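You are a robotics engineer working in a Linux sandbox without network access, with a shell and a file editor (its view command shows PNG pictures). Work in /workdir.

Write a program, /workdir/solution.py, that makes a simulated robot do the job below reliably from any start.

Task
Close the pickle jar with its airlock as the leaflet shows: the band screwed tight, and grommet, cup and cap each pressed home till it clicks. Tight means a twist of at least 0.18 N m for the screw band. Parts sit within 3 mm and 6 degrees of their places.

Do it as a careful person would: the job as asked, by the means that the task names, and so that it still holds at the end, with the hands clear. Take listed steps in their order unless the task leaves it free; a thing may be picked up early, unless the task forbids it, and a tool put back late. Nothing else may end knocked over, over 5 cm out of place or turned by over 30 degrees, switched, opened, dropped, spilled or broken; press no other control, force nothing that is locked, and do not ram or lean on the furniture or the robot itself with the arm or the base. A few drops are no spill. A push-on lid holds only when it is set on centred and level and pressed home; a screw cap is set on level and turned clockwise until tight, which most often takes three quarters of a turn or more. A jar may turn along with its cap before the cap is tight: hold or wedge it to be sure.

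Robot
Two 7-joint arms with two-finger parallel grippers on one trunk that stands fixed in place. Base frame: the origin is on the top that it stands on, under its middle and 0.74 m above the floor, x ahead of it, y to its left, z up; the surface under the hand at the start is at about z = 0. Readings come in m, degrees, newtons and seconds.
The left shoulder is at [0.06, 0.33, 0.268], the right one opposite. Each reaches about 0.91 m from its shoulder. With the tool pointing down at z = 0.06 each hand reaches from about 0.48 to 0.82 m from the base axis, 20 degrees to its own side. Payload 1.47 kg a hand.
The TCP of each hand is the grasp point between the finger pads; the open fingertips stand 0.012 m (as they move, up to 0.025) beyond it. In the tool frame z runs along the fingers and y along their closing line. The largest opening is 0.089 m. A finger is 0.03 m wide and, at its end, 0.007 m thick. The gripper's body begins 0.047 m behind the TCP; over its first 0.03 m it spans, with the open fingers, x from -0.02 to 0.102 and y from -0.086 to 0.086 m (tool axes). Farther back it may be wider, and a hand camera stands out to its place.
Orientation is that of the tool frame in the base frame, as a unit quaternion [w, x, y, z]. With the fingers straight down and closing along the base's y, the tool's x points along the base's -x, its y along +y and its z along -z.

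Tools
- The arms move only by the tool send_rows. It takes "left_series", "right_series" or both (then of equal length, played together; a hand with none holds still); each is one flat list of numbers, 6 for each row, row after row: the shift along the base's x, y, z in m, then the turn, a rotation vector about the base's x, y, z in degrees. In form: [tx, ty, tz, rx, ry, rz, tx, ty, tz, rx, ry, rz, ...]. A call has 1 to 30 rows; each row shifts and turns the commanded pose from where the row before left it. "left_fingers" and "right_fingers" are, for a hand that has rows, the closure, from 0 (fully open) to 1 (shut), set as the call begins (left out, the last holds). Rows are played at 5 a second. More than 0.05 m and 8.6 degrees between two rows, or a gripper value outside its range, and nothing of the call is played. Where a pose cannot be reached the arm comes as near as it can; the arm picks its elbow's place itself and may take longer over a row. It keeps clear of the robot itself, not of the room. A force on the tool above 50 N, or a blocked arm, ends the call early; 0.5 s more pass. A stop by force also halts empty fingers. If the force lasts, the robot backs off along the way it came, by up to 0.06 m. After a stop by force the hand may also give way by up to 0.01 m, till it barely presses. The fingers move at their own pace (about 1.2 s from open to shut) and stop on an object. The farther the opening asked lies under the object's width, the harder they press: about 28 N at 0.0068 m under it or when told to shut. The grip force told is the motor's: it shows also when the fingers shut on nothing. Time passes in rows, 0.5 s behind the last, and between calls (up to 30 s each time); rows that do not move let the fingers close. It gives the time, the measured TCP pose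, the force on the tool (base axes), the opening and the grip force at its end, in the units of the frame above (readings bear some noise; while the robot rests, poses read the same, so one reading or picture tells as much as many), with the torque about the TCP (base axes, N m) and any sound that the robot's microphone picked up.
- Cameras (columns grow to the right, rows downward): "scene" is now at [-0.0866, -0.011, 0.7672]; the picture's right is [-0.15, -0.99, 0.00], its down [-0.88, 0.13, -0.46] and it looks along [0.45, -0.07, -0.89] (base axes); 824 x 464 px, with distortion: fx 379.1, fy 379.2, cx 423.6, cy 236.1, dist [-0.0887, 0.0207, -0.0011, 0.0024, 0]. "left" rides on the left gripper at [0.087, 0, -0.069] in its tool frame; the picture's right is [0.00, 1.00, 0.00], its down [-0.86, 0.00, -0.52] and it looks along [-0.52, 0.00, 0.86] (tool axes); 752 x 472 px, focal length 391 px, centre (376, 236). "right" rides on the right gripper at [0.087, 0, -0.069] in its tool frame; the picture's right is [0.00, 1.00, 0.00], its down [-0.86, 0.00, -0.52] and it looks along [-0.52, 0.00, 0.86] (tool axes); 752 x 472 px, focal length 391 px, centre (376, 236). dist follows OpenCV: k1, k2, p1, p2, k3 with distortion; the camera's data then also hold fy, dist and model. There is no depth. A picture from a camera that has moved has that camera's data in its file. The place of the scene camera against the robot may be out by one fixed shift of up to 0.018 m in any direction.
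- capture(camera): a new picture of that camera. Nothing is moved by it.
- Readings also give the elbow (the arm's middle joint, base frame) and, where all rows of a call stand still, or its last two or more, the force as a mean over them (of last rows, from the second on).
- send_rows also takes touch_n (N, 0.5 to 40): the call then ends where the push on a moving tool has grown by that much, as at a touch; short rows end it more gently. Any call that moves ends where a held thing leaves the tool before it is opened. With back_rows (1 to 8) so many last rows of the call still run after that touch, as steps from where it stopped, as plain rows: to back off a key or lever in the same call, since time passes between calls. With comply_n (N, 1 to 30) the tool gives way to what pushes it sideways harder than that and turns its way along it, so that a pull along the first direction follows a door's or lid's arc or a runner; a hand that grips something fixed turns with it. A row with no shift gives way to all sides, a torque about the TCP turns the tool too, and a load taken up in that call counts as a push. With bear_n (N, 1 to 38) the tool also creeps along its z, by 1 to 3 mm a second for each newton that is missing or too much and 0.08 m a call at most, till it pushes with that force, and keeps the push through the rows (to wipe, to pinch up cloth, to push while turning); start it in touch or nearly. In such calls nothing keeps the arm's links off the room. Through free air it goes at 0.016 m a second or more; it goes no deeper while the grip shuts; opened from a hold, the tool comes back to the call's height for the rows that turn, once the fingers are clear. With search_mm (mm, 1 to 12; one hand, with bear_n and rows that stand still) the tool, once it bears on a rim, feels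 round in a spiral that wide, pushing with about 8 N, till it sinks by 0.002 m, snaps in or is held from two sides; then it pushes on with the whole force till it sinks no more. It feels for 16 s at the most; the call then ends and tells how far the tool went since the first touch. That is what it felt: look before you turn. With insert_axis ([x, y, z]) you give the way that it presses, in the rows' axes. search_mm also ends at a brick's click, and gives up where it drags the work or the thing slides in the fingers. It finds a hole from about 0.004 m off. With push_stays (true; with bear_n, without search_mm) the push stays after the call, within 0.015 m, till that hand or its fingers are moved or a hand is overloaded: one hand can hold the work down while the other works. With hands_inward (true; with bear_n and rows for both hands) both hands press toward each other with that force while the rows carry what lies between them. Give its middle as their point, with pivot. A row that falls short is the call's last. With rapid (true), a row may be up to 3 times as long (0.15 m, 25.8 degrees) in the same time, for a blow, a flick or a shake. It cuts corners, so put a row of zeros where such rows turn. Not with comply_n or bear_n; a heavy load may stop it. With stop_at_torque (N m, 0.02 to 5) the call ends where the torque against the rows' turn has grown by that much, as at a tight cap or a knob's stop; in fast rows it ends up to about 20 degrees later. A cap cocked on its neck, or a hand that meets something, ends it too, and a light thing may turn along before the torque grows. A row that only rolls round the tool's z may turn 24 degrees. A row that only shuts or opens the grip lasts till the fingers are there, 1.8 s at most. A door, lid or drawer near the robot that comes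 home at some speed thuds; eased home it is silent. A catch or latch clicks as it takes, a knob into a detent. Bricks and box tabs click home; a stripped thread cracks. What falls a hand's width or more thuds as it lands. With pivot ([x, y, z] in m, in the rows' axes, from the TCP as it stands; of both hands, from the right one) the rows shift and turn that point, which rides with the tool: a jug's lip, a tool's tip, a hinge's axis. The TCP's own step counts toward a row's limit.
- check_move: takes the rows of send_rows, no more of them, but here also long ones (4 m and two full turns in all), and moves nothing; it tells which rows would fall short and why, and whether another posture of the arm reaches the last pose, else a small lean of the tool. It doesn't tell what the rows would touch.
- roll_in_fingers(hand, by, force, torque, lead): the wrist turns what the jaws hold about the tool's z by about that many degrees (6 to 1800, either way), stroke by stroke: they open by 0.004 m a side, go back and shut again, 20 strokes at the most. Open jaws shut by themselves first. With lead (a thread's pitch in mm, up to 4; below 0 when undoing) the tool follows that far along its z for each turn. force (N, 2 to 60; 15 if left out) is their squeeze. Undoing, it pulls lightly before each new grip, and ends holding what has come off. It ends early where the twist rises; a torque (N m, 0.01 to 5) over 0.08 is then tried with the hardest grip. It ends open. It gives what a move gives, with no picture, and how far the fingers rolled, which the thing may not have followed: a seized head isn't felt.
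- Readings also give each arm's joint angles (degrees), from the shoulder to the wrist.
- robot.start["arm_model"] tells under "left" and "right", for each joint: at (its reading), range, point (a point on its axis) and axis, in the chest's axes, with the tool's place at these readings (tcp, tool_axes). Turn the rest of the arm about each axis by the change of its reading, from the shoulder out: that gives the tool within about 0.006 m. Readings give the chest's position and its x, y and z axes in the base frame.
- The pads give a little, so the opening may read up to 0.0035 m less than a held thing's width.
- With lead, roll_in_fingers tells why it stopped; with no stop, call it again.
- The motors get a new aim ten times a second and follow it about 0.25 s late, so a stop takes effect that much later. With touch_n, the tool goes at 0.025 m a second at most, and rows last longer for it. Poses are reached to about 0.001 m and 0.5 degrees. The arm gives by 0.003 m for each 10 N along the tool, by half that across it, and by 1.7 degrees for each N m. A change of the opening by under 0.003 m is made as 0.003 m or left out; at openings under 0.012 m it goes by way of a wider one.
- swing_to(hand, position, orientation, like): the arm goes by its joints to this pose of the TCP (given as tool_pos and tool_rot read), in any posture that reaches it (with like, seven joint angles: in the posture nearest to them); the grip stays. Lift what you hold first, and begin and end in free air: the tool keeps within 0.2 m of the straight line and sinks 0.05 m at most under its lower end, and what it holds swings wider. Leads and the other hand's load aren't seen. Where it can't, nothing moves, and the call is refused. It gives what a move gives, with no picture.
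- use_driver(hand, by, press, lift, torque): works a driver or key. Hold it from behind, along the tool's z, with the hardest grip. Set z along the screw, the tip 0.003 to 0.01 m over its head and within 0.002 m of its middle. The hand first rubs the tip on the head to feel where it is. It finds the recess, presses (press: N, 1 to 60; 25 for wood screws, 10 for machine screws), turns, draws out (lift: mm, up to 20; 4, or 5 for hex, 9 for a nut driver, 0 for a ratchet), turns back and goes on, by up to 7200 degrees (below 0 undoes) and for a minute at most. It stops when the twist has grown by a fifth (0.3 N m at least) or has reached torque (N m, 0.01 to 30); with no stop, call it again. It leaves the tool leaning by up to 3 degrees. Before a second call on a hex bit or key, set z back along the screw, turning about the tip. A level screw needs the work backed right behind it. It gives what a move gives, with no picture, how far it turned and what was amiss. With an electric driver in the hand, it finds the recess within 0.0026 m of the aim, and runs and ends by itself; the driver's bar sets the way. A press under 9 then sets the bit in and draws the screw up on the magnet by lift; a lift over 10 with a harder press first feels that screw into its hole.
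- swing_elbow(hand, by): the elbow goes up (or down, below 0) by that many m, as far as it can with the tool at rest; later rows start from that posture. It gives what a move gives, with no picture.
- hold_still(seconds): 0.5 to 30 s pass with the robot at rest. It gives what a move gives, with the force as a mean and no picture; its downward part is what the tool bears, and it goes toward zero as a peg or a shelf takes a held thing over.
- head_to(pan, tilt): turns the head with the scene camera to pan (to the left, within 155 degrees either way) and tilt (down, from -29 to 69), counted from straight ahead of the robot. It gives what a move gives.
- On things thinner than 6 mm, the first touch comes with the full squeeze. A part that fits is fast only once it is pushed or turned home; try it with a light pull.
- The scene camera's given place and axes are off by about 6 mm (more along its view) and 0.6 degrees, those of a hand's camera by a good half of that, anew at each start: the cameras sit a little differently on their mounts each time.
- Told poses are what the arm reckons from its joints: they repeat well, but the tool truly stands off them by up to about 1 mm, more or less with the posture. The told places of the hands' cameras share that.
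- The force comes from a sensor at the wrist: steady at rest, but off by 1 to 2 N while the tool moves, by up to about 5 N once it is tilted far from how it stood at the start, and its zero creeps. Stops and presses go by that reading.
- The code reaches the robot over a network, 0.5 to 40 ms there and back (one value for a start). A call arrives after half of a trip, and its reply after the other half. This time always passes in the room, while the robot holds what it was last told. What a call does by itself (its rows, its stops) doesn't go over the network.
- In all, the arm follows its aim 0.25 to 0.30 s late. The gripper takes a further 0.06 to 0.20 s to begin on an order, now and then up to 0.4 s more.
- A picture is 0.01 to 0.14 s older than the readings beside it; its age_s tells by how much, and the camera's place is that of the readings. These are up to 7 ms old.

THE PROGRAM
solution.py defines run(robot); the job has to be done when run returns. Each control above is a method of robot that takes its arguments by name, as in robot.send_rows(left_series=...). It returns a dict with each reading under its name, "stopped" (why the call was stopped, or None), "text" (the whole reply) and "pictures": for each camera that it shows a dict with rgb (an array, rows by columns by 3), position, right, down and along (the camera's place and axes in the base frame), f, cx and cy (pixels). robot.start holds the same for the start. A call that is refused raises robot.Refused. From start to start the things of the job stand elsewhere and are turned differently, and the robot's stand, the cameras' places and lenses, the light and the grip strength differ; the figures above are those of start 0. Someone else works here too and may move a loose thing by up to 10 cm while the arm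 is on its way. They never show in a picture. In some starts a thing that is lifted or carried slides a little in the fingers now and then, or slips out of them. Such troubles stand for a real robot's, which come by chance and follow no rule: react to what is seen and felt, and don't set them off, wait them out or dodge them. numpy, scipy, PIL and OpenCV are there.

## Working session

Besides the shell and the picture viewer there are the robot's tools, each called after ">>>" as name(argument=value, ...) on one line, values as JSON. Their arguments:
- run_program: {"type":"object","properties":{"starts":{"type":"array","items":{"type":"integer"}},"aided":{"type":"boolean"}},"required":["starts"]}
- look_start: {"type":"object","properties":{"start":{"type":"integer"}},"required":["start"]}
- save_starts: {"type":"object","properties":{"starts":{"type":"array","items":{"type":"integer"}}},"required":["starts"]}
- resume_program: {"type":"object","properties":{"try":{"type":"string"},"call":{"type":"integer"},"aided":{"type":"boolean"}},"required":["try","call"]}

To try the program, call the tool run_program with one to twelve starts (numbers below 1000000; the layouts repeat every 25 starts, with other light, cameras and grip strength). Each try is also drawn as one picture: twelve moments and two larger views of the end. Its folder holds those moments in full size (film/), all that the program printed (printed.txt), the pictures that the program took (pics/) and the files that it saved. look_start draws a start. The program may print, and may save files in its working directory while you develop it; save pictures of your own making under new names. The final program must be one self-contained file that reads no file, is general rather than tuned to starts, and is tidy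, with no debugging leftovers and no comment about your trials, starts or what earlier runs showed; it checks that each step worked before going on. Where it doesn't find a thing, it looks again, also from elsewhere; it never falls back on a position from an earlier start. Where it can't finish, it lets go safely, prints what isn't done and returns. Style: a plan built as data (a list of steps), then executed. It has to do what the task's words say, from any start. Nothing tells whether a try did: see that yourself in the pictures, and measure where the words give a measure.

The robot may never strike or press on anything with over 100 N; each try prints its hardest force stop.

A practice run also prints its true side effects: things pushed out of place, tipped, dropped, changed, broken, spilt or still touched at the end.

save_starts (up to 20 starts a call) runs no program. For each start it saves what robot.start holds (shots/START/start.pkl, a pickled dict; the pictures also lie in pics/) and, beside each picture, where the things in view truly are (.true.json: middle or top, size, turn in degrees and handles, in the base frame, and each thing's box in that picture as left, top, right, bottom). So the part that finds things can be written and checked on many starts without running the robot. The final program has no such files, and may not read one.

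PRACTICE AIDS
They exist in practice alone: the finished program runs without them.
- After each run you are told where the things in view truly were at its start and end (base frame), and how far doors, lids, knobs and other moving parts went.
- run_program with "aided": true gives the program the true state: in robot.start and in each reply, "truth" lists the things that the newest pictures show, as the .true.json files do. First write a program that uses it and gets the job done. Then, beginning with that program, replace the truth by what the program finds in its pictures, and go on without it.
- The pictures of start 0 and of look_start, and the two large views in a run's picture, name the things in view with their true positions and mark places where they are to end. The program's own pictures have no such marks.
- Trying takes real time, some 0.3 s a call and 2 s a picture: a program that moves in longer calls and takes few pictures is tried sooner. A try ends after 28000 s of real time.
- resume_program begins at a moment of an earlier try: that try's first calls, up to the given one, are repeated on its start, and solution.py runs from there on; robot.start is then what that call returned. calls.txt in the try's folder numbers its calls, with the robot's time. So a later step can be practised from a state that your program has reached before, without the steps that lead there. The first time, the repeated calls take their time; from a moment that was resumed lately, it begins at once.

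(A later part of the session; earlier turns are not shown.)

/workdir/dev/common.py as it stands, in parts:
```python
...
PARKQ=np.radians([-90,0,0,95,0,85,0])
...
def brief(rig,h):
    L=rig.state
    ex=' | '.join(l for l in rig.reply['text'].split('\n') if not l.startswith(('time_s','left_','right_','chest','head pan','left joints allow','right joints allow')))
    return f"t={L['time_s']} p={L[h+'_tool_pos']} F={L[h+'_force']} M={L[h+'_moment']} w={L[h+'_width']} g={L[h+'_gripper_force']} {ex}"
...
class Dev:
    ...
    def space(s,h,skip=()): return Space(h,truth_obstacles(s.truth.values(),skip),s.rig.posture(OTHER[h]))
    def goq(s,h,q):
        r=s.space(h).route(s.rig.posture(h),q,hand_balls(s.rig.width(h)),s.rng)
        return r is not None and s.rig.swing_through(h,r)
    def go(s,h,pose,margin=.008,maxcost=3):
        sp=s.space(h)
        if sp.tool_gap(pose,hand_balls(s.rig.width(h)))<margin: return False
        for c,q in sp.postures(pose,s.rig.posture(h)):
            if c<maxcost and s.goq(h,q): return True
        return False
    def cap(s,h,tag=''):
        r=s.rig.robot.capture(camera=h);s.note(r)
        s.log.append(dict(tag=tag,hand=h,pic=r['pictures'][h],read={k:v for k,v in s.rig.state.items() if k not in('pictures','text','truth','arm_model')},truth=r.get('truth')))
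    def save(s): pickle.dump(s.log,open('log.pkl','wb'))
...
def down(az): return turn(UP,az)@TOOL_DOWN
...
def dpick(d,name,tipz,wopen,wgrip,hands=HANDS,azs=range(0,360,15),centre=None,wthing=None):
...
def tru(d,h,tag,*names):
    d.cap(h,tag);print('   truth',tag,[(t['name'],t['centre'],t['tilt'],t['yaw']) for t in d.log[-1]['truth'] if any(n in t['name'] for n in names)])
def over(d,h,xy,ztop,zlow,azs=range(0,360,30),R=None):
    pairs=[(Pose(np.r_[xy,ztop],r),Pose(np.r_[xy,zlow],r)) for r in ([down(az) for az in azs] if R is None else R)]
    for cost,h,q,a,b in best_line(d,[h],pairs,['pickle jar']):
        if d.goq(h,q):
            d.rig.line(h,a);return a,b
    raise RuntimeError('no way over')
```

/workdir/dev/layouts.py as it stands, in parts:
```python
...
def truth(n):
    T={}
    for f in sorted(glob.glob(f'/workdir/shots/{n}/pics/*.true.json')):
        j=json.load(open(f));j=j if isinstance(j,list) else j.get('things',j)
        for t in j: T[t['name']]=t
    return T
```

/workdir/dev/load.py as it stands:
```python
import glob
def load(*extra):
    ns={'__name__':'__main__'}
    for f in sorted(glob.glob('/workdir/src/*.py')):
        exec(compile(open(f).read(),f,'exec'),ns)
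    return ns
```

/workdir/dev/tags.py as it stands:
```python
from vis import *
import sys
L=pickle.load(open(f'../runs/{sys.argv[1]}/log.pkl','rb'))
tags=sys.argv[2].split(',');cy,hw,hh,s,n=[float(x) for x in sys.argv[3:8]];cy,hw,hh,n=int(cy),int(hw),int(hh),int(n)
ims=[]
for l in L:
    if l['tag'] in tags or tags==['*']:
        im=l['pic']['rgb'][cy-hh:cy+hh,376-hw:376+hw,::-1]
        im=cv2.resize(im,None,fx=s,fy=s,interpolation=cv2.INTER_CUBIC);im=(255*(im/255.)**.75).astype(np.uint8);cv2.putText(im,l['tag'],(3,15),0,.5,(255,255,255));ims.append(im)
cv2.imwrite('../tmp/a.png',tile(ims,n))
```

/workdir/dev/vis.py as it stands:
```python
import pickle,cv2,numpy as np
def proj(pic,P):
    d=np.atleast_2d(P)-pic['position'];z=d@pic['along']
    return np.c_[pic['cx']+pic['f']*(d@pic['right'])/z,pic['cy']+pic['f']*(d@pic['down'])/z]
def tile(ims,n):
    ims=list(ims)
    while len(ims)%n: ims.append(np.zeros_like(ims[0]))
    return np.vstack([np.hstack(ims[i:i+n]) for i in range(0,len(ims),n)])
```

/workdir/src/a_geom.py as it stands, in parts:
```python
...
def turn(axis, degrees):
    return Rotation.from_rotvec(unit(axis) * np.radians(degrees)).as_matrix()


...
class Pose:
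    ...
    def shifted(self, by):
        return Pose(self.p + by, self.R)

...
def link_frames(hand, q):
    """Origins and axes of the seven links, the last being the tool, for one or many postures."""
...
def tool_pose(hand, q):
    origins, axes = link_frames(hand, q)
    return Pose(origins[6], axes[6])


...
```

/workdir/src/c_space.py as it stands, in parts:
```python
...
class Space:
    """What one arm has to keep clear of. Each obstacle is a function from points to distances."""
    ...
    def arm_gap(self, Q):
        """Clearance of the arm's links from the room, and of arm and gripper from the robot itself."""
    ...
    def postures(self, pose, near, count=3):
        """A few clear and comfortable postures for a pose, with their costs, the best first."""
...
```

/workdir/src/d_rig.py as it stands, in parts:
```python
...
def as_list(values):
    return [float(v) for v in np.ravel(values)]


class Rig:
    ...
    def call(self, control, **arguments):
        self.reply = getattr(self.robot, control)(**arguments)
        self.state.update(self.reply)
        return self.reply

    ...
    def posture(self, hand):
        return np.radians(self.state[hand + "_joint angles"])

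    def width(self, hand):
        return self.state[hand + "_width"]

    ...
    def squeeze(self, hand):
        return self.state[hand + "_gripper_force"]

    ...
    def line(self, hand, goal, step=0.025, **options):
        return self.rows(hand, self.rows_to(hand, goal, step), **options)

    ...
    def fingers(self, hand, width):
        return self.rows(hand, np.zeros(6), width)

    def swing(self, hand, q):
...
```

View /workdir/tmp/a.png

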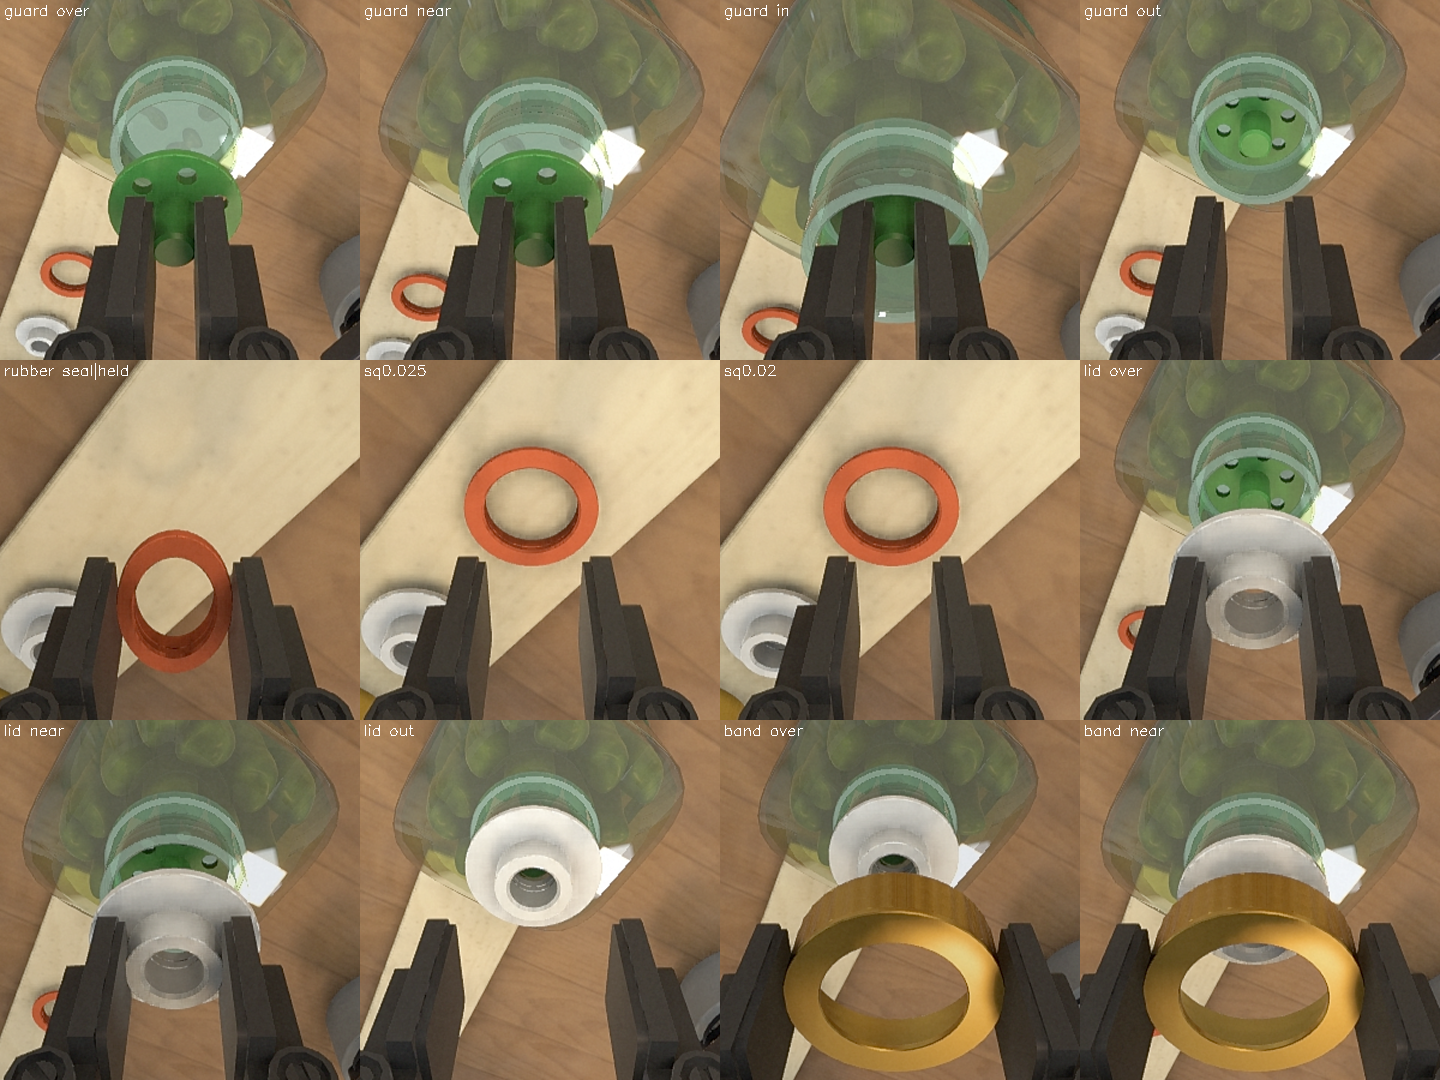

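```bash
cd /workdir; cat > solution.py <<'EOF'
import sys
sys.path.insert(0,'/workdir/dev')
from common import *
def run(robot):
    d=Dev(robot);rig=d.rig
    for h in HANDS: d.goq(h,PARKQ)
    d.cap('scene','scene')
    h='left'
    def seal():
        return [t for t in d.log[-1]['truth'] if 'seal' in t['name']][0]
    def watch(tag,a,b,wo):
        rig.line(h,a,.01)
        for k in range(4):
            d.cap(h,f'{tag}|{k}');s=seal();print('  ',tag,k,s['centre'],s['tilt'],rig.width(h),rig.squeeze(h))
            if k==1: rig.line(h,a.shifted([.03,0,0]),.04);rig.line(h,a,.04)
            else: rig.call('hold_still',seconds=2)
        rig.line(h,b.shifted([0,0,.001]),.008);rig.fingers(h,wo);rig.line(h,a);d.cap(h,tag+'|after');print('   after',seal()['centre'])
    try:
        c=np.array(d.truth['rubber seal']['centre'])
        for wg in (.03,.03,.022,0):
            p=np.r_[c[:2],.012+.025]
            a,b=Pose(p+[0,0,.04],down(-30)),Pose(p,down(-30))
            rig.fingers(h,.065)
            if wg==.03: d.go(h,a)
            rig.line(h,a);rig.line(h,b,.008);rig.fingers(h,wg);print(wg,brief(rig,h))
            watch(f'w{wg}',a,b,.065);c=np.array(seal()['centre'])
        for tilt in (30,15):
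            R=down(-30)@turn(EY,-tilt)
            corner=R@[.0155*np.sign((R[:,0]@-UP)),0,.025]
            p=np.r_[c[:2],.0115]+R[:,1]*.0195-corner+(R[:,0]*[1,1,0])*np.sign(R[:,0]@-UP)*.004
            a,b=Pose(p+[0,0,.04],R),Pose(p,R)
            rig.fingers(h,.017);rig.line(h,a);rig.line(h,b,.008,touch_n=3);print('wall',tilt,brief(rig,h));d.cap(h,f'wall{tilt}|open');rig.fingers(h,0);print(brief(rig,h))
            watch(f'wall{tilt}',a,b,.017);c=np.array(seal()['centre'])
    finally: d.save()
EOF
```

```text
(no output)
```

>>> run_program(starts=[0], aided=true)

```text
start 0: the program ran to its end; ended at 138 s after 120 calls; force stops 0; side effects: none; picture: runs/016_start0/film.png
truly, at the start (base frame, m): pickle jar middle [0.244, -0.091, 0.07], turned -93.0 degrees; pickle guard middle [0.195, 0.051, 0.021], turned -165.0 degrees; rubber seal middle [0.224, 0.114, 0.014], turned -84.0 degrees; airlock lid middle [0.216, 0.193, 0.019], turned -84.0 degrees; screw band middle [0.208, 0.275, 0.019], turned -84.0 degrees; rubber grommet middle [0.175, -0.224, 0.019], turned -173.0 degrees; airlock cup middle [0.263, -0.328, 0.019], turned -28.0 degrees; vented cap middle [0.264, -0.434, 0.007], turned 2.0 degrees; airlock leaflet middle [0.494, -0.074, 0.133], turned -104.0 degrees; lid board middle [0.22, 0.153, 0.005], turned -84.0 degrees; airlock board middle [0.182, -0.355, 0.012], turned -90.0 degrees
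truly, at the end (base frame, m): pickle jar middle [0.244, -0.091, 0.07], turned -93.0 degrees; pickle guard middle [0.195, 0.051, 0.021], turned -165.0 degrees; rubber seal middle [0.227, 0.123, 0.014], turned -87.0 degrees; airlock lid middle [0.216, 0.193, 0.019], turned -84.0 degrees; floating bell middle [0.182, -0.39, 0.026], turned -90.0 degrees; screw band middle [0.208, 0.274, 0.019], turned -84.0 degrees; rubber grommet middle [0.175, -0.224, 0.019], turned -173.0 degrees; airlock cup middle [0.263, -0.328, 0.019], turned -28.0 degrees; vented cap middle [0.264, -0.434, 0.007], turned 2.0 degrees; lid board middle [0.22, 0.153, 0.005], turned -84.0 degrees; airlock leaflet middle [0.494, -0.074, 0.133], turned -104.0 degrees
0.03 t=21.9 p=[0.2242, 0.1133, 0.0376] F=[-0.1, -0.5, 1.3] M=[0.05, 0.0, 0.0] w=0.0308 g=1.7 
   w0.03 0 [0.223, 0.115, 0.053] 1 0.0308 2.0
   w0.03 1 [0.223, 0.114, 0.054] 1 0.0308 1.6
   w0.03 2 [0.223, 0.115, 0.053] 1 0.0308 1.8
   w0.03 3 [0.223, 0.114, 0.053] 1 0.0308 1.7
   after [0.223, 0.113, 0.014]
0.03 t=41.2 p=[0.223, 0.1137, 0.0379] F=[0.1, -0.4, 0.8] M=[0.03, 0.01, -0.01] w=0.0305 g=1.7 
   w0.03 0 [0.229, 0.123, 0.014] 0 0.0297 0.2
   w0.03 1 [0.229, 0.123, 0.014] 0 0.0297 0.0
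   w0.03 2 [0.229, 0.123, 0.014] 0 0.0297 0.0
   w0.03 3 [0.229, 0.123, 0.014] 0 0.0297 0.1
   after [0.23, 0.123, 0.014]
0.022 t=60.9 p=[0.2302, 0.1229, 0.0374] F=[-0.1, -0.1, 2.4] M=[0.04, -0.01, 0.0] w=0.0241 g=6.4 
   w0.022 0 [0.23, 0.123, 0.054] 0 0.0241 6.3
   w0.022 1 [0.23, 0.123, 0.053] 0 0.0241 5.6
   w0.022 2 [0.23, 0.123, 0.054] 1 0.0241 6.8
   w0.022 3 [0.23, 0.123, 0.054] 0 0.0241 6.2
   after [0.23, 0.123, 0.014]
0 t=80.2 p=[0.23, 0.1231, 0.0376] F=[-0.4, -0.2, 0.9] M=[0.05, -0.01, 0.0] w=0.0221 g=28.1 
   w0 0 [0.231, 0.123, 0.053] 1 0.0221 27.7
   w0 1 [0.23, 0.123, 0.053] 1 0.0221 27.3
   w0 2 [0.231, 0.122, 0.053] 1 0.0221 27.5
   w0 3 [0.231, 0.122, 0.053] 1 0.0221 27.8
   after [0.229, 0.123, 0.014]
wall 30 t=99.4 p=[0.2347, 0.1355, 0.0802] F=[-0.1, -0.6, 0.1] M=[0.09, -0.01, 0.02] w=0.0171 g=0.1 left hand out of reach, approached as far as the arm can: row 1 (row 1: the arm would meet the robot's body; short by 0.008 m and 2.0 degrees)
t=100.6 p=[0.2347, 0.1355, 0.0802] F=[-0.1, -0.6, 0.0] M=[0.09, -0.01, 0.02] w=0.0 g=21.5 
   wall30 0 [0.229, 0.123, 0.014] 0 0.0 20.8
   wall30 1 [0.229, 0.123, 0.014] 0 0.0 20.4
   wall30 2 [0.229, 0.123, 0.014] 0 0.0 20.8
   wall30 3 [0.229, 0.123, 0.014] 0 0.0 21.0
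   after [0.229, 0.122, 0.014]
wall 15 t=121.6 p=[0.243, 0.1367, 0.0413] F=[0.2, -0.7, 0.7] M=[0.05, 0.01, 0.0] w=0.0168 g=0.2 stopped in row 5 (left hand): the force on the tool changed by as much as was asked; the commanded pose now lies on the row's line, as far along as the tool got
t=123.0 p=[0.2444, 0.1365, 0.0417] F=[1.5, 0.3, 3.1] M=[0.08, -0.07, 0.04] w=0.0076 g=28.0 
   wall15 0 [0.227, 0.122, 0.053] 8 0.0073 28.0
   wall15 1 [0.227, 0.122, 0.052] 8 0.0073 27.8
   wall15 2 [0.228, 0.122, 0.053] 8 0.0073 28.1
   wall15 3 [0.228, 0.122, 0.053] 8 0.0073 27.6
   after [0.227, 0.123, 0.014]
```

```bash
cd /workdir/dev; python3 tags.py 016_start0 "w0.03|1,w0.022|1,w0|1,wall15|open,wall15|1" 320 150 150 1.3 3
```

```text
(no output)
```

View /workdir/tmp/a.png

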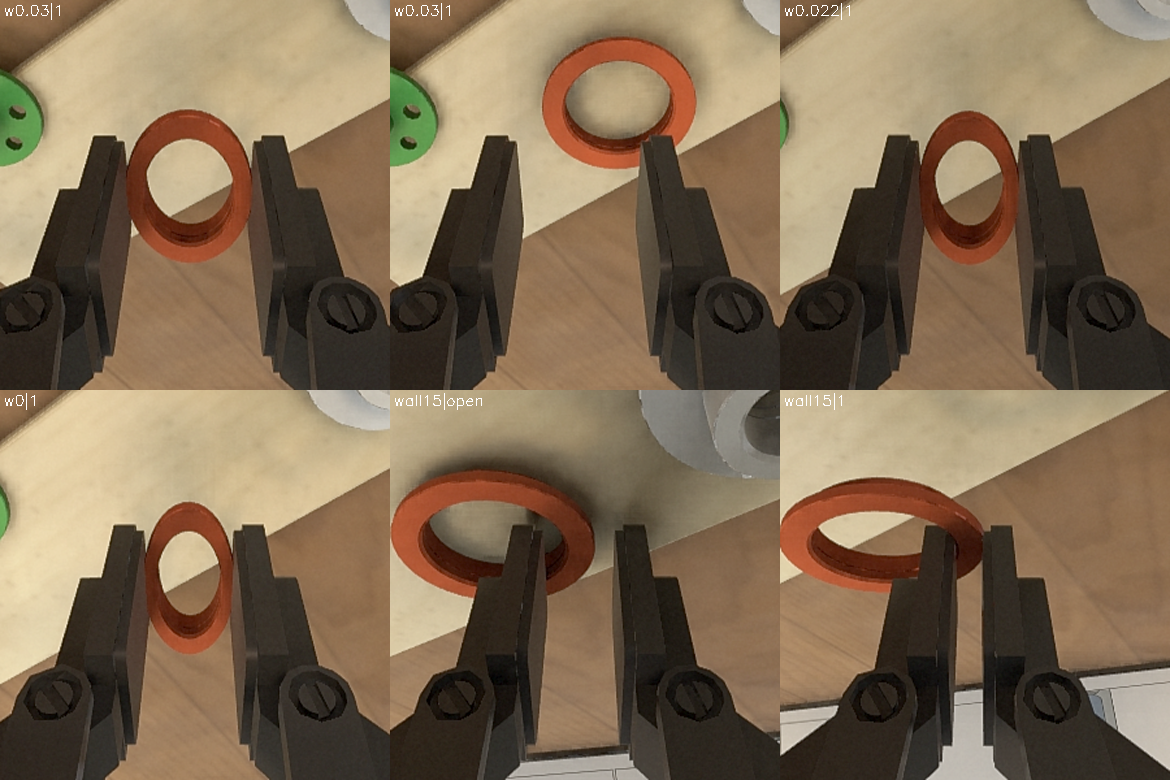

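```bash
cd /workdir; cat > solution.py <<'EOF'
import sys
sys.path.insert(0,'/workdir/dev')
from common import *
def run(robot):
    d=Dev(robot);rig=d.rig
    for h in HANDS: print(d.goq(h,PARKQ))
    d.cap('scene','scene')
    J=np.array(d.truth['pickle jar']['centre'][:2]);L=['left']
    try:
        h,q,a,b=dpick(d,'pickle guard',.024,.03,0,L,wthing=.012)
        a,b=over(d,h,J,.21,.13)
        rig.line(h,a.shifted([0,0,-.025]))
        rig.line(h,b,.003,touch_n=3)
        rig.fingers(h,.016);rig.line(h,a);tru(d,h,'guard out','guard')
        h,q,a,b=dpick(d,'rubber seal',.0135,.065,0,L,wthing=.022)
        a,b=over(d,h,J+[.001,.001],.21,.15);tru(d,h,'seal over','seal')
        rig.line(h,a.shifted([0,0,-.03]));tru(d,h,'seal near','seal')
        rig.line(h,b,.003,touch_n=2);print(brief(rig,h));tru(d,h,'seal in','seal')
        rig.fingers(h,.06);print(brief(rig,h));rig.line(h,a);tru(d,h,'seal out','seal')
        h,q,a,b=dpick(d,'airlock lid',.021,.045,0,L,wthing=.025)
        a,b=over(d,h,J,.21,.16);tru(d,h,'lid over','airlock lid','seal')
        rig.line(h,a.shifted([0,0,-.02]))
        rig.line(h,b,.003,touch_n=4);print(brief(rig,h));tru(d,h,'lid in','airlock lid','seal')
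        rig.fingers(h,.04);rig.line(h,a);tru(d,h,'lid out','airlock lid','seal')
        h,q,a,b=dpick(d,'screw band',.015,.075,0,L,wthing=.055)
        a,b=over(d,h,J,.22,.15);tru(d,h,'band over','band')
        rig.line(h,a.shifted([0,0,-.03]))
        rig.line(h,b,.003,touch_n=4);print(brief(rig,h));tru(d,h,'band in','band','jar')
        print(rig.state[h+'_joint angles'])
        for k in range(3):
            rig.call('roll_in_fingers',hand=h,by=180,force=25,torque=.25,lead=3);print(brief(rig,h));tru(d,h,f'roll{k}','band','jar','airlock lid')
    finally: d.save()
EOF
```

```text
(no output)
```

>>> run_program(starts=[0], aided=true)

```text
start 0: the program crashed; ended at 94 s after 114 calls; force stops 0; side effects: pj band is still touched; picture: runs/017_start0/film.png
truly, at the start (base frame, m): pickle jar middle [0.244, -0.091, 0.07], turned -93.0 degrees; pickle guard middle [0.195, 0.051, 0.021], turned -165.0 degrees; rubber seal middle [0.224, 0.114, 0.014], turned -84.0 degrees; airlock lid middle [0.216, 0.193, 0.019], turned -84.0 degrees; screw band middle [0.208, 0.275, 0.019], turned -84.0 degrees; rubber grommet middle [0.175, -0.224, 0.019], turned -173.0 degrees; airlock cup middle [0.263, -0.328, 0.019], turned -28.0 degrees; vented cap middle [0.264, -0.434, 0.007], turned 2.0 degrees; airlock leaflet middle [0.494, -0.074, 0.133], turned -104.0 degrees; lid board middle [0.22, 0.153, 0.005], turned -84.0 degrees; airlock board middle [0.182, -0.355, 0.012], turned -90.0 degrees
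truly, at the end (base frame, m): pickle jar middle [0.244, -0.091, 0.07], turned -93.0 degrees; airlock lid middle [0.244, -0.092, 0.148], turned -86.0 degrees; floating bell middle [0.182, -0.39, 0.026], turned -90.0 degrees; screw band middle [0.416, 0.037, 0.237], turned -143.0 degrees; rubber grommet middle [0.175, -0.224, 0.019], turned -173.0 degrees; airlock cup middle [0.263, -0.328, 0.019], turned -28.0 degrees; vented cap middle [0.264, -0.434, 0.007], turned 2.0 degrees; airlock leaflet middle [0.494, -0.074, 0.133], turned -104.0 degrees; lid board middle [0.22, 0.153, 0.005], turned -84.0 degrees
-0.6, 0.1] M=[0.08, -0.02, 0.0] w=0.0224 g=25.6 
   truth seal over [('rubber seal', [0.245, -0.091, 0.185], 0, -98.0)]
   truth seal near [('rubber seal', [0.245, -0.091, 0.156], 0, -98.0)]
t=56.1 p=[0.2452, -0.0904, 0.166] F=[-0.4, 0.1, 0.5] M=[0.03, -0.05, -0.01] w=0.0224 g=25.8 stopped in row 7 (left hand): the force on the tool changed by as much as was asked; the commanded pose now lies on the row's line, as far along as the tool got
   truth seal in [('rubber seal', [0.245, -0.091, 0.141], 0, -98.0)]
t=57.5 p=[0.2452, -0.0904, 0.1659] F=[-0.2, -0.3, -0.1] M=[0.04, -0.03, -0.02] w=0.0605 g=0.2 
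   truth seal out [('rubber seal', [0.245, -0.091, 0.139], 0, -97.0)]
airlock lid down t=66.8 p=[0.2155, 0.1937, 0.0461] F=[0.1, -0.4, -0.6] M=[0.06, 0.02, -0.01] w=0.0451 g=0.0  [-0.5         0.7         0.25147661]
airlock lid grip t=68.2 p=[0.2155, 0.1937, 0.0461] F=[0.1, -0.4, -0.4] M=[0.06, 0.02, -0.01] w=0.026 g=28.1 
airlock lid up t=69.1 p=[0.2164, 0.1931, 0.0954] F=[-0.2, -0.2, -0.5] M=[0.03, -0.03, -0.02] w=0.026 g=27.7 
   truth lid over [('rubber seal', [0.245, -0.091, 0.139], 0, -97.0), ('airlock lid', [0.244, -0.093, 0.182], 1, -84.0)]
t=77.0 p=[0.2436, -0.0914, 0.1781] F=[0.0, 0.0, -0.1] M=[0.01, 0.01, 0.0] w=0.026 g=28.0 stopped in row 7 (left hand): the force on the tool changed by as much as was asked; the commanded pose now lies on the row's line, as far along as the tool got
   truth lid in [('rubber seal', [0.245, -0.091, 0.139], 0, -97.0), ('airlock lid', [0.244, -0.092, 0.151], 0, -85.0)]
   truth lid out [('rubber seal', [0.245, -0.092, 0.139], 0, -97.0), ('airlock lid', [0.244, -0.092, 0.148], 0, -86.0)]
screw band down t=88.6 p=[0.2077, 0.2751, 0.0367] F=[0.0, -0.4, 0.0] M=[0.05, -0.01, 0.0] w=0.0748 g=0.1  [-0.3         0.1        -0.05527005]
screw band grip t=90.5 p=[0.2076, 0.275, 0.0367] F=[-0.1, -0.3, 0.2] M=[0.07, 0.0, -0.01] w=0.0549 g=27.0 
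screw band up t=91.6 p=[0.2078, 0.2754, 0.087] F=[-0.2, -0.4, -0.3] M=[0.05, -0.03, -0.01] w=0.0549 g=27.1 
Traceback (most recent call last):
  File "solution.py", line 26, in run
    a,b=over(d,h,J,.22,.15);tru(d,h,'band over','band')
        ~~~~^^^^^^^^^^^^^^^
  File "/workdir/dev/common.py", line 88, in over
    raise RuntimeError('no way over')
RuntimeError: no way over
```

```bash
cd /workdir; tail -n +7 runs/017_start0/printed.txt | cut -c1-420 | grep -v " down t=\| up t=" | head -14; tail -32 runs/017_start0/calls.txt | cut -c1-120
```

```text
rubber seal grip t=47.8 p=[0.2241, 0.1142, 0.039] F=[0.1, -0.5, 0.3] M=[0.1, 0.01, 0.0] w=0.0224 g=26.0 
   truth seal over [('rubber seal', [0.245, -0.091, 0.185], 0, -98.0)]
   truth seal near [('rubber seal', [0.245, -0.091, 0.156], 0, -98.0)]
t=56.1 p=[0.2452, -0.0904, 0.166] F=[-0.4, 0.1, 0.5] M=[0.03, -0.05, -0.01] w=0.0224 g=25.8 stopped in row 7 (left hand): the force on the tool changed by as much as was asked; the commanded pose now lies on the row's line, as far along as the tool got
   truth seal in [('rubber seal', [0.245, -0.091, 0.141], 0, -98.0)]
t=57.5 p=[0.2452, -0.0904, 0.1659] F=[-0.2, -0.3, -0.1] M=[0.04, -0.03, -0.02] w=0.0605 g=0.2 
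   truth seal out [('rubber seal', [0.245, -0.091, 0.139], 0, -97.0)]
airlock lid grip t=68.2 p=[0.2155, 0.1937, 0.0461] F=[0.1, -0.4, -0.4] M=[0.06, 0.02, -0.01] w=0.026 g=28.1 
   truth lid over [('rubber seal', [0.245, -0.091, 0.139], 0, -97.0), ('airlock lid', [0.244, -0.093, 0.182], 1, -84.0)]
t=77.0 p=[0.2436, -0.0914, 0.1781] F=[0.0, 0.0, -0.1] M=[0.01, 0.01, 0.0] w=0.026 g=28.0 stopped in row 7 (left hand): the force on the tool changed by as much as was asked; the commanded pose now lies on the row's line, as far along as the tool got
   truth lid in [('rubber seal', [0.245, -0.091, 0.139], 0, -97.0), ('airlock lid', [0.244, -0.092, 0.151], 0, -85.0)]
   truth lid out [('rubber seal', [0.245, -0.092, 0.139], 0, -97.0), ('airlock lid', [0.244, -0.092, 0.148], 0, -86.0)]
screw band grip t=90.5 p=[0.2076, 0.275, 0.0367] F=[-0.1, -0.3, 0.2] M=[0.07, 0.0, -0.01] w=0.0549 g=27.0 
Traceback (most recent call last):
48 59.9 s send_rows
49 61.9 s swing_to
50 63.4 s swing_to
51 64.9 s send_rows
52 64.9 s capture
53 66.8 s send_rows
54 66.8 s capture
55 68.2 s send_rows
56 69.1 s send_rows
57 69.1 s capture
58 70.7 s swing_to
59 72.8 s swing_to
60 74.3 s send_rows
61 74.3 s capture
62 75.2 s send_rows
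63 77.0 s send_rows
64 77.0 s capture
65 78.2 s send_rows
66 79.1 s send_rows
67 79.1 s capture
68 81.0 s send_rows
69 82.6 s swing_to
70 84.3 s swing_to
71 85.9 s swing_to
72 86.7 s send_rows
73 86.7 s capture
74 88.6 s send_rows
75 88.6 s capture
76 90.5 s send_rows
77 91.6 s send_rows
78 91.6 s capture
79 93.6 s swing_to
```

```bash
cd /workdir; cat >> dev/common.py <<'EOF'
def resume(robot,n=0):
    from layouts import truth
    d=Dev(robot);T=truth(n)
    for k,t in T.items(): d.truth.setdefault(k,t)
    return d
_sw=Rig.swing
def _swing(self,hand,q):
    pose = tool_pose(hand, q)
    x, y, z, w = Rotation.from_matrix(pose.R).as_quat()
    q0=self.posture(hand)
    try:
        reply = self.call("swing_to", hand=hand, position=as_list(pose.p), orientation=as_list([w, x, y, z]),like=as_list(np.degrees(q)))
    except self.robot.Refused as e:
        print('REFUSED',np.degrees(q0).round(),np.degrees(q).round(),pose.p.round(3),str(e)[:300]);return False
    if reply['stopped']: print('STOPPED',reply['stopped'])
    if np.abs(self.posture(hand)-q).max()>.2: print('OFF',np.degrees(q0).round(),np.degrees(q).round(),np.degrees(self.posture(hand)).round())
    return reply["stopped"] is None
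Rig.swing=_swing
EOF
cat > solution.py <<'EOF'
import sys
sys.path.insert(0,'/workdir/dev')
from common import *
def run(robot):
    d=resume(robot);rig=d.rig;h='left'
    for k in ('screw band','pickle guard','rubber seal','airlock lid'): d.truth.pop(k,None);d.frozen.add(k)
    J=np.array([.244,-.091])
    print(rig.state[h+'_joint angles'])
    try:
        a,b=over(d,h,J,.22,.15,azs=(0,90,180));tru(d,h,'band over','band')
        rig.line(h,a.shifted([0,0,-.03]))
        rig.line(h,b,.003,touch_n=4);print(brief(rig,h));tru(d,h,'band in','band','jar')
        print(rig.state[h+'_joint angles'])
        for k in range(3):
            rig.call('roll_in_fingers',hand=h,by=180,force=25,torque=.25,lead=3);print(brief(rig,h));tru(d,h,f'roll{k}','band','jar','airlock lid')
    finally: d.save()
EOF
```

```text
(no output)
```

>>> resume_program(try="017_start0", call=79, aided=true)

```text
start 0: the program crashed; ended at 94 s after 9 calls; force stops 0; side effects: pj band is still touched; picture: runs/018_start0/film.png
truly, at the start (base frame, m): pickle jar middle [0.244, -0.091, 0.07], turned -93.0 degrees; pickle guard middle [0.195, 0.051, 0.021], turned -165.0 degrees; rubber seal middle [0.224, 0.114, 0.014], turned -84.0 degrees; airlock lid middle [0.216, 0.193, 0.019], turned -84.0 degrees; screw band middle [0.208, 0.275, 0.019], turned -84.0 degrees; rubber grommet middle [0.175, -0.224, 0.019], turned -173.0 degrees; airlock cup middle [0.263, -0.328, 0.019], turned -28.0 degrees; vented cap middle [0.264, -0.434, 0.007], turned 2.0 degrees; airlock leaflet middle [0.494, -0.074, 0.133], turned -104.0 degrees; lid board middle [0.22, 0.153, 0.005], turned -84.0 degrees; airlock board middle [0.182, -0.355, 0.012], turned -90.0 degrees
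truly, at the end (base frame, m): pickle jar middle [0.244, -0.091, 0.07], turned -93.0 degrees; airlock lid middle [0.244, -0.092, 0.148], turned -86.0 degrees; floating bell middle [0.182, -0.39, 0.026], turned -90.0 degrees; screw band middle [0.417, 0.037, 0.237], turned -143.0 degrees; rubber grommet middle [0.175, -0.224, 0.019], turned -173.0 degrees; airlock cup middle [0.263, -0.328, 0.019], turned -28.0 degrees; vented cap middle [0.264, -0.434, 0.007], turned 2.0 degrees; airlock leaflet middle [0.494, -0.074, 0.133], turned -104.0 degrees; lid board middle [0.22, 0.153, 0.005], turned -84.0 degrees
[95.8, -33.2, -42.4, 150.6, 88.2, -17.7, -18.9]
REFUSED [ 96. -33. -42. 151.  88. -18. -19.] [ 87. -17. -27. 135.  44.  22.  24.] [ 0.307 -0.132  0.323] it found no way there; nothing moved
REFUSED [ 96. -33. -42. 151.  88. -18. -19.] [ 84. -17. -24. 135.  44.  22. -66.] [ 0.308 -0.131  0.326] it found no way there; nothing moved
REFUSED [ 96. -33. -42. 151.  88. -18. -19.] [100. -17. -40. 135.  44.  22. -21.] [ 0.305 -0.135  0.306] it found no way there; nothing moved
REFUSED [ 96. -33. -42. 151.  88. -18. -19.] [ 58. -18.   1. 135.  45.  22.  23.] [ 0.31  -0.128  0.34 ] it found no way there; nothing moved
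REFUSED [ 96. -33. -42. 151.  88. -18. -19.] [ 57. -18.   3. 135.  45.  22. -67.] [ 0.311 -0.128  0.34 ] it found no way there; nothing moved
REFUSED [ 96. -33. -42. 151.  88. -18. -19.] [ 51. -18.   8. 135.  45.  22. -22.] [ 0.312 -0.127  0.341] it found no way there; nothing moved
REFUSED [ 96. -33. -42. 151.  88. -18. -19.] [117. -32. -56. 140.  48.  11. -12.] [ 0.316 -0.122  0.325] it found no way there; nothing moved
REFUSED [ 96. -33. -42. 151.  88. -18. -19.] [117. -33. -56. 140.  47.  12. -42.] [ 0.311 -0.124  0.331] it found no way there; nothing moved
REFUSED [ 96. -33. -42. 151.  88. -18. -19.] [117. -32. -56. 140.  49.  11.  17.] [ 0.318 -0.122  0.323] it found no way there; nothing moved
Traceback (most recent call last):
  File "solution.py", line 10, in run
    a,b=over(d,h,J,.22,.15,azs=(0,90,180));tru(d,h,'band over','band')
        ~~~~^^^^^^^^^^^^^^^^^^^^^^^^^^^^^^
  File "/workdir/dev/common.py", line 88, in over
    raise RuntimeError('no way over')
RuntimeError: no way over
```

```bash
cd /workdir/dev; python3 - <<'EOF'
from common import *
np.set_printoptions(linewidth=200,suppress=True,precision=3)
h='left';sp=Space(h,[],PARKQ)
q=np.radians([95.8, -33.2, -42.4, 150.6, 88.2, -17.7, -18.9])
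o,R=link_frames(h,q);print(np.array(o));print(R[6]);print(sp.arm_gap(q))
g=np.radians([87,-17,-27,135,44,22,24])
for s in np.linspace(0,1,6):
    p=tool_pose(h,q+(g-q)*s);print(p.p,p.R[:,2],sp.arm_gap(q+(g-q)*s))
EOF
ls ../runs/018_start0/film
```

```text
[[0.06  0.33  0.268]
 [0.06  0.33  0.268]
 [0.108 0.454 0.534]
 [0.108 0.454 0.534]
 [0.237 0.151 0.412]
 [0.237 0.151 0.412]
 [0.409 0.05  0.248]]
[[ 0.829  0.278  0.485]
 [ 0.551 -0.551 -0.627]
 [ 0.092  0.787 -0.61 ]]
0.13062728672493978
[0.409 0.05  0.248] [ 0.485 -0.627 -0.61 ] 0.13062728672493978
[0.408 0.002 0.285] [ 0.432 -0.72  -0.543] 0.1366397802329093
[ 0.393 -0.043  0.312] [ 0.343 -0.787 -0.514] 0.1425603802593634
[ 0.368 -0.082  0.327] [ 0.233 -0.818 -0.525] 0.14837878531359222
[ 0.338 -0.112  0.33 ] [ 0.12  -0.809 -0.575] 0.1433706346769309
[ 0.307 -0.133  0.322] [ 0.019 -0.757 -0.653] 0.12186187156981741
00_0s.png
01_7s.png
02_17s.png
03_23s.png
04_36s.png
05_42s.png
06_53s.png
07_58s.png
08_71s.png
09_77s.png
10_89s.png
11_94s.png
```

View /workdir/runs/018_start0/film.png

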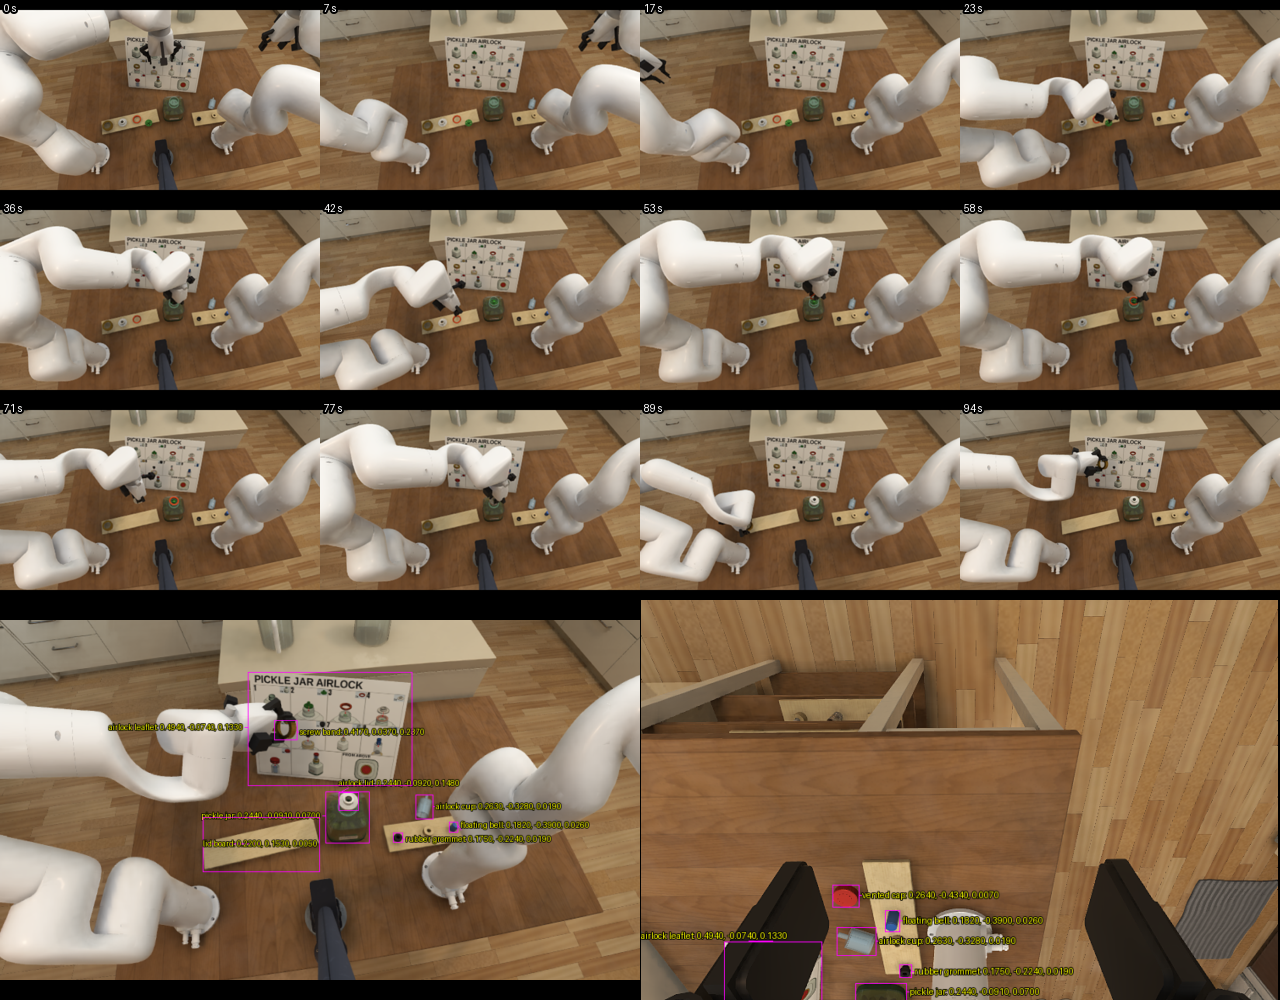

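```bash
cd /workdir; cat > solution.py <<'EOF'
import sys
sys.path.insert(0,'/workdir/dev')
from common import *
def run(robot):
    d=resume(robot);rig=d.rig;h='left'
    q0=rig.posture(h);g=np.radians([87,-17,-27,135,44,22,24])
    def back():
        print('  back',rig.swing(h,q0),rig.state[h+'_joint angles'])
    for s in (.1,.3,.5,.7,.9,1):
        ok=rig.swing(h,q0+(g-q0)*s);print(s,ok,rig.state[h+'_joint angles'])
        if ok: back()
    pose=tool_pose(h,g);x,y,z,w=Rotation.from_matrix(pose.R).as_quat()
    try:
        rig.call("swing_to", hand=h, position=as_list(pose.p), orientation=as_list([w, x, y, z]));print('nolike',rig.state[h+'_joint angles']);back()
    except robot.Refused as e: print('nolike',e)
    for c,q in d.space(h).postures(Pose(np.array([.244,-.091,.22]),down(0)),q0,1):
        ok=rig.swing(h,q);print('direct',np.degrees(q).round(),ok,rig.state[h+'_joint angles'])
        if ok:
            rig.swing(h,g);print('to g',rig.state[h+'_joint angles']);back()
EOF
```

```text
(no output)
```

>>> resume_program(try="017_start0", call=79, aided=true)

```text
start 0: the program ran to its end; ended at 99 s after 11 calls; force stops 0; side effects: pj band is still touched; picture: runs/019_start0/film.png
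truly, at the start (base frame, m): pickle jar middle [0.244, -0.091, 0.07], turned -93.0 degrees; pickle guard middle [0.195, 0.051, 0.021], turned -165.0 degrees; rubber seal middle [0.224, 0.114, 0.014], turned -84.0 degrees; airlock lid middle [0.216, 0.193, 0.019], turned -84.0 degrees; screw band middle [0.208, 0.275, 0.019], turned -84.0 degrees; rubber grommet middle [0.175, -0.224, 0.019], turned -173.0 degrees; airlock cup middle [0.263, -0.328, 0.019], turned -28.0 degrees; vented cap middle [0.264, -0.434, 0.007], turned 2.0 degrees; airlock leaflet middle [0.494, -0.074, 0.133], turned -104.0 degrees; lid board middle [0.22, 0.153, 0.005], turned -84.0 degrees; airlock board middle [0.182, -0.355, 0.012], turned -90.0 degrees
truly, at the end (base frame, m): pickle jar middle [0.244, -0.091, 0.07], turned -93.0 degrees; airlock lid middle [0.244, -0.092, 0.148], turned -86.0 degrees; floating bell middle [0.182, -0.39, 0.026], turned -90.0 degrees; screw band middle [0.417, 0.038, 0.236], turned -143.0 degrees; rubber grommet middle [0.175, -0.224, 0.019], turned -173.0 degrees; airlock cup middle [0.263, -0.328, 0.019], turned -28.0 degrees; vented cap middle [0.264, -0.434, 0.007], turned 2.0 degrees; airlock leaflet middle [0.494, -0.074, 0.133], turned -104.0 degrees; lid board middle [0.22, 0.153, 0.005], turned -84.0 degrees
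0.1 True [95.9, -32.3, -41.6, 150.3, 79.2, -14.7, -10.3]
  back True [95.7, -33.4, -42.4, 150.9, 87.2, -17.6, -18.0]
0.3 True [92.7, -28.1, -37.3, 145.8, 75.5, -5.8, -6.3]
  back True [95.8, -33.3, -42.5, 150.4, 89.2, -17.6, -20.2]
0.5 True [90.2, -24.6, -33.5, 142.6, 67.5, 2.5, 1.7]
  back True [95.7, -33.4, -42.4, 150.7, 88.6, -17.6, -19.3]
REFUSED [ 96. -33. -42. 151.  89. -18. -19.] [ 90. -22. -32. 140.  57.  10.  11.] [ 0.354 -0.098  0.33 ] it found no way there; nothing moved
0.7 False [95.7, -33.4, -42.4, 150.7, 88.6, -17.6, -19.3]
REFUSED [ 96. -33. -42. 151.  89. -18. -19.] [ 88. -19. -29. 137.  48.  18.  20.] [ 0.323 -0.124  0.327] it found no way there; nothing moved
0.9 False [95.7, -33.4, -42.4, 150.7, 88.6, -17.6, -19.3]
REFUSED [ 96. -33. -42. 151.  89. -18. -19.] [ 87. -17. -27. 135.  44.  22.  24.] [ 0.307 -0.133  0.322] it found no way there; nothing moved
1 False [95.7, -33.4, -42.4, 150.7, 88.6, -17.6, -19.3]
nolike it found no way there; nothing moved
REFUSED [ 96. -33. -42. 151.  89. -18. -19.] [  72.   -1.   -5.  120.   -0.   61. -113.] [ 0.244 -0.091  0.22 ] it found no way there; nothing moved
direct [  72.   -1.   -5.  120.   -0.   61. -113.] False [95.7, -33.4, -42.4, 150.7, 88.6, -17.6, -19.3]
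```

```bash
cd /workdir; cat > solution.py <<'EOF'
import sys
sys.path.insert(0,'/workdir/dev')
from common import *
def run(robot):
    d=resume(robot);rig=d.rig;h='left'
    q0=rig.posture(h);g=np.radians([87,-17,-27,135,44,22,24])
    for s in (.5,.6,.7,.8,.9,1,.5,1,0):
        ok=rig.swing(h,q0+(g-q0)*s);print(s,ok,rig.state[h+'_joint angles'],rig.state[h+'_tool_pos'])
    rig.swing(h,q0)
    for j in range(7):
        q=q0+(g-q0)*.7;q[j]=(q0+(g-q0)*.3)[j]
        ok=rig.swing(h,q);print('hold',j,ok,tool_pose(h,q).p.round(3))
        if ok: rig.swing(h,q0)
EOF
```

```text
(no output)
```

>>> resume_program(try="017_start0", call=79, aided=true)

```text
start 0: the program ran to its end; ended at 108 s after 23 calls; force stops 0; side effects: pj band is still touched; picture: runs/020_start0/film.png
truly, at the start (base frame, m): pickle jar middle [0.244, -0.091, 0.07], turned -93.0 degrees; pickle guard middle [0.195, 0.051, 0.021], turned -165.0 degrees; rubber seal middle [0.224, 0.114, 0.014], turned -84.0 degrees; airlock lid middle [0.216, 0.193, 0.019], turned -84.0 degrees; screw band middle [0.208, 0.275, 0.019], turned -84.0 degrees; rubber grommet middle [0.175, -0.224, 0.019], turned -173.0 degrees; airlock cup middle [0.263, -0.328, 0.019], turned -28.0 degrees; vented cap middle [0.264, -0.434, 0.007], turned 2.0 degrees; airlock leaflet middle [0.494, -0.074, 0.133], turned -104.0 degrees; lid board middle [0.22, 0.153, 0.005], turned -84.0 degrees; airlock board middle [0.182, -0.355, 0.012], turned -90.0 degrees
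truly, at the end (base frame, m): pickle jar middle [0.244, -0.091, 0.07], turned -93.0 degrees; airlock lid middle [0.244, -0.092, 0.148], turned -86.0 degrees; floating bell middle [0.182, -0.39, 0.026], turned -90.0 degrees; screw band middle [0.417, 0.038, 0.236], turned -143.0 degrees; rubber grommet middle [0.175, -0.224, 0.019], turned -173.0 degrees; airlock cup middle [0.263, -0.328, 0.019], turned -28.0 degrees; vented cap middle [0.264, -0.434, 0.007], turned 2.0 degrees; airlock leaflet middle [0.494, -0.074, 0.133], turned -104.0 degrees; lid board middle [0.22, 0.153, 0.005], turned -84.0 degrees
0.5 True [90.5, -24.7, -33.8, 142.3, 69.7, 2.7, -0.7] [0.3814, -0.0635, 0.3212]
0.6 True [87.3, -22.4, -30.4, 140.7, 64.7, 7.6, 4.6] [0.3682, -0.0821, 0.3265]
0.7 True [87.9, -21.3, -30.0, 139.4, 59.2, 10.6, 9.9] [0.3542, -0.098, 0.3294]
0.8 True [86.1, -19.6, -27.5, 137.9, 55.0, 14.4, 14.0] [0.3388, -0.1124, 0.3302]
0.9 True [84.5, -18.1, -25.4, 136.5, 50.9, 18.5, 17.9] [0.3228, -0.1238, 0.3269]
1 True [87.2, -16.9, -27.4, 134.9, 44.1, 22.3, 23.7] [0.3073, -0.133, 0.3216]
0.5 True [89.9, -24.8, -33.7, 142.7, 66.4, 3.1, 2.4] [0.3821, -0.0621, 0.3208]
1 True [86.8, -16.9, -26.8, 135.0, 44.4, 22.0, 23.8] [0.3071, -0.1332, 0.3213]
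REFUSED [ 87. -17. -27. 135.  44.  22.  24.] [ 96. -33. -42. 151.  88. -18. -19.] [0.409 0.05  0.248] it found no way there; nothing moved
0 False [86.8, -16.9, -26.8, 135.0, 44.4, 22.0, 23.8] [0.3071, -0.1332, 0.3213]
REFUSED [ 87. -17. -27. 135.  44.  22.  24.] [ 96. -33. -42. 151.  88. -18. -19.] [0.409 0.05  0.248] it found no way there; nothing moved
hold 0 True [ 0.327 -0.115  0.33 ]
REFUSED [ 92. -22. -31. 140.  57.  10.  11.] [ 96. -33. -42. 151.  88. -18. -19.] [0.409 0.05  0.248] it found no way there; nothing moved
hold 1 True [ 0.354 -0.088  0.378]
REFUSED [ 89. -28. -31. 140.  57.  11.  11.] [ 96. -33. -42. 151.  88. -18. -19.] [0.409 0.05  0.248] it found no way there; nothing moved
hold 2 True [ 0.397 -0.067  0.318]
REFUSED [ 88. -21. -37. 139.  59.  11.   9.] [ 96. -33. -42. 151.  88. -18. -19.] [0.409 0.05  0.248] it found no way there; nothing moved
hold 3 True [ 0.33  -0.08   0.272]
REFUSED [ 88. -22. -30. 146.  58.  10.  11.] [ 96. -33. -42. 151.  88. -18. -19.] [0.409 0.05  0.248] it found no way there; nothing moved
hold 4 True [ 0.354 -0.093  0.322]
REFUSED [ 90. -22. -32. 140.  74.   9.  11.] [ 96. -33. -42. 151.  88. -18. -19.] [0.409 0.05  0.248] it found no way there; nothing moved
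hold 5 True [ 0.412 -0.068  0.36 ]
REFUSED [ 96. -33. -43. 151.  88. -18. -19.] [ 90. -22. -32. 140.  57.  10.  -6.] [ 0.354 -0.098  0.33 ] it found no way there; nothing moved
hold 6 False [ 0.354 -0.098  0.33 ]
```

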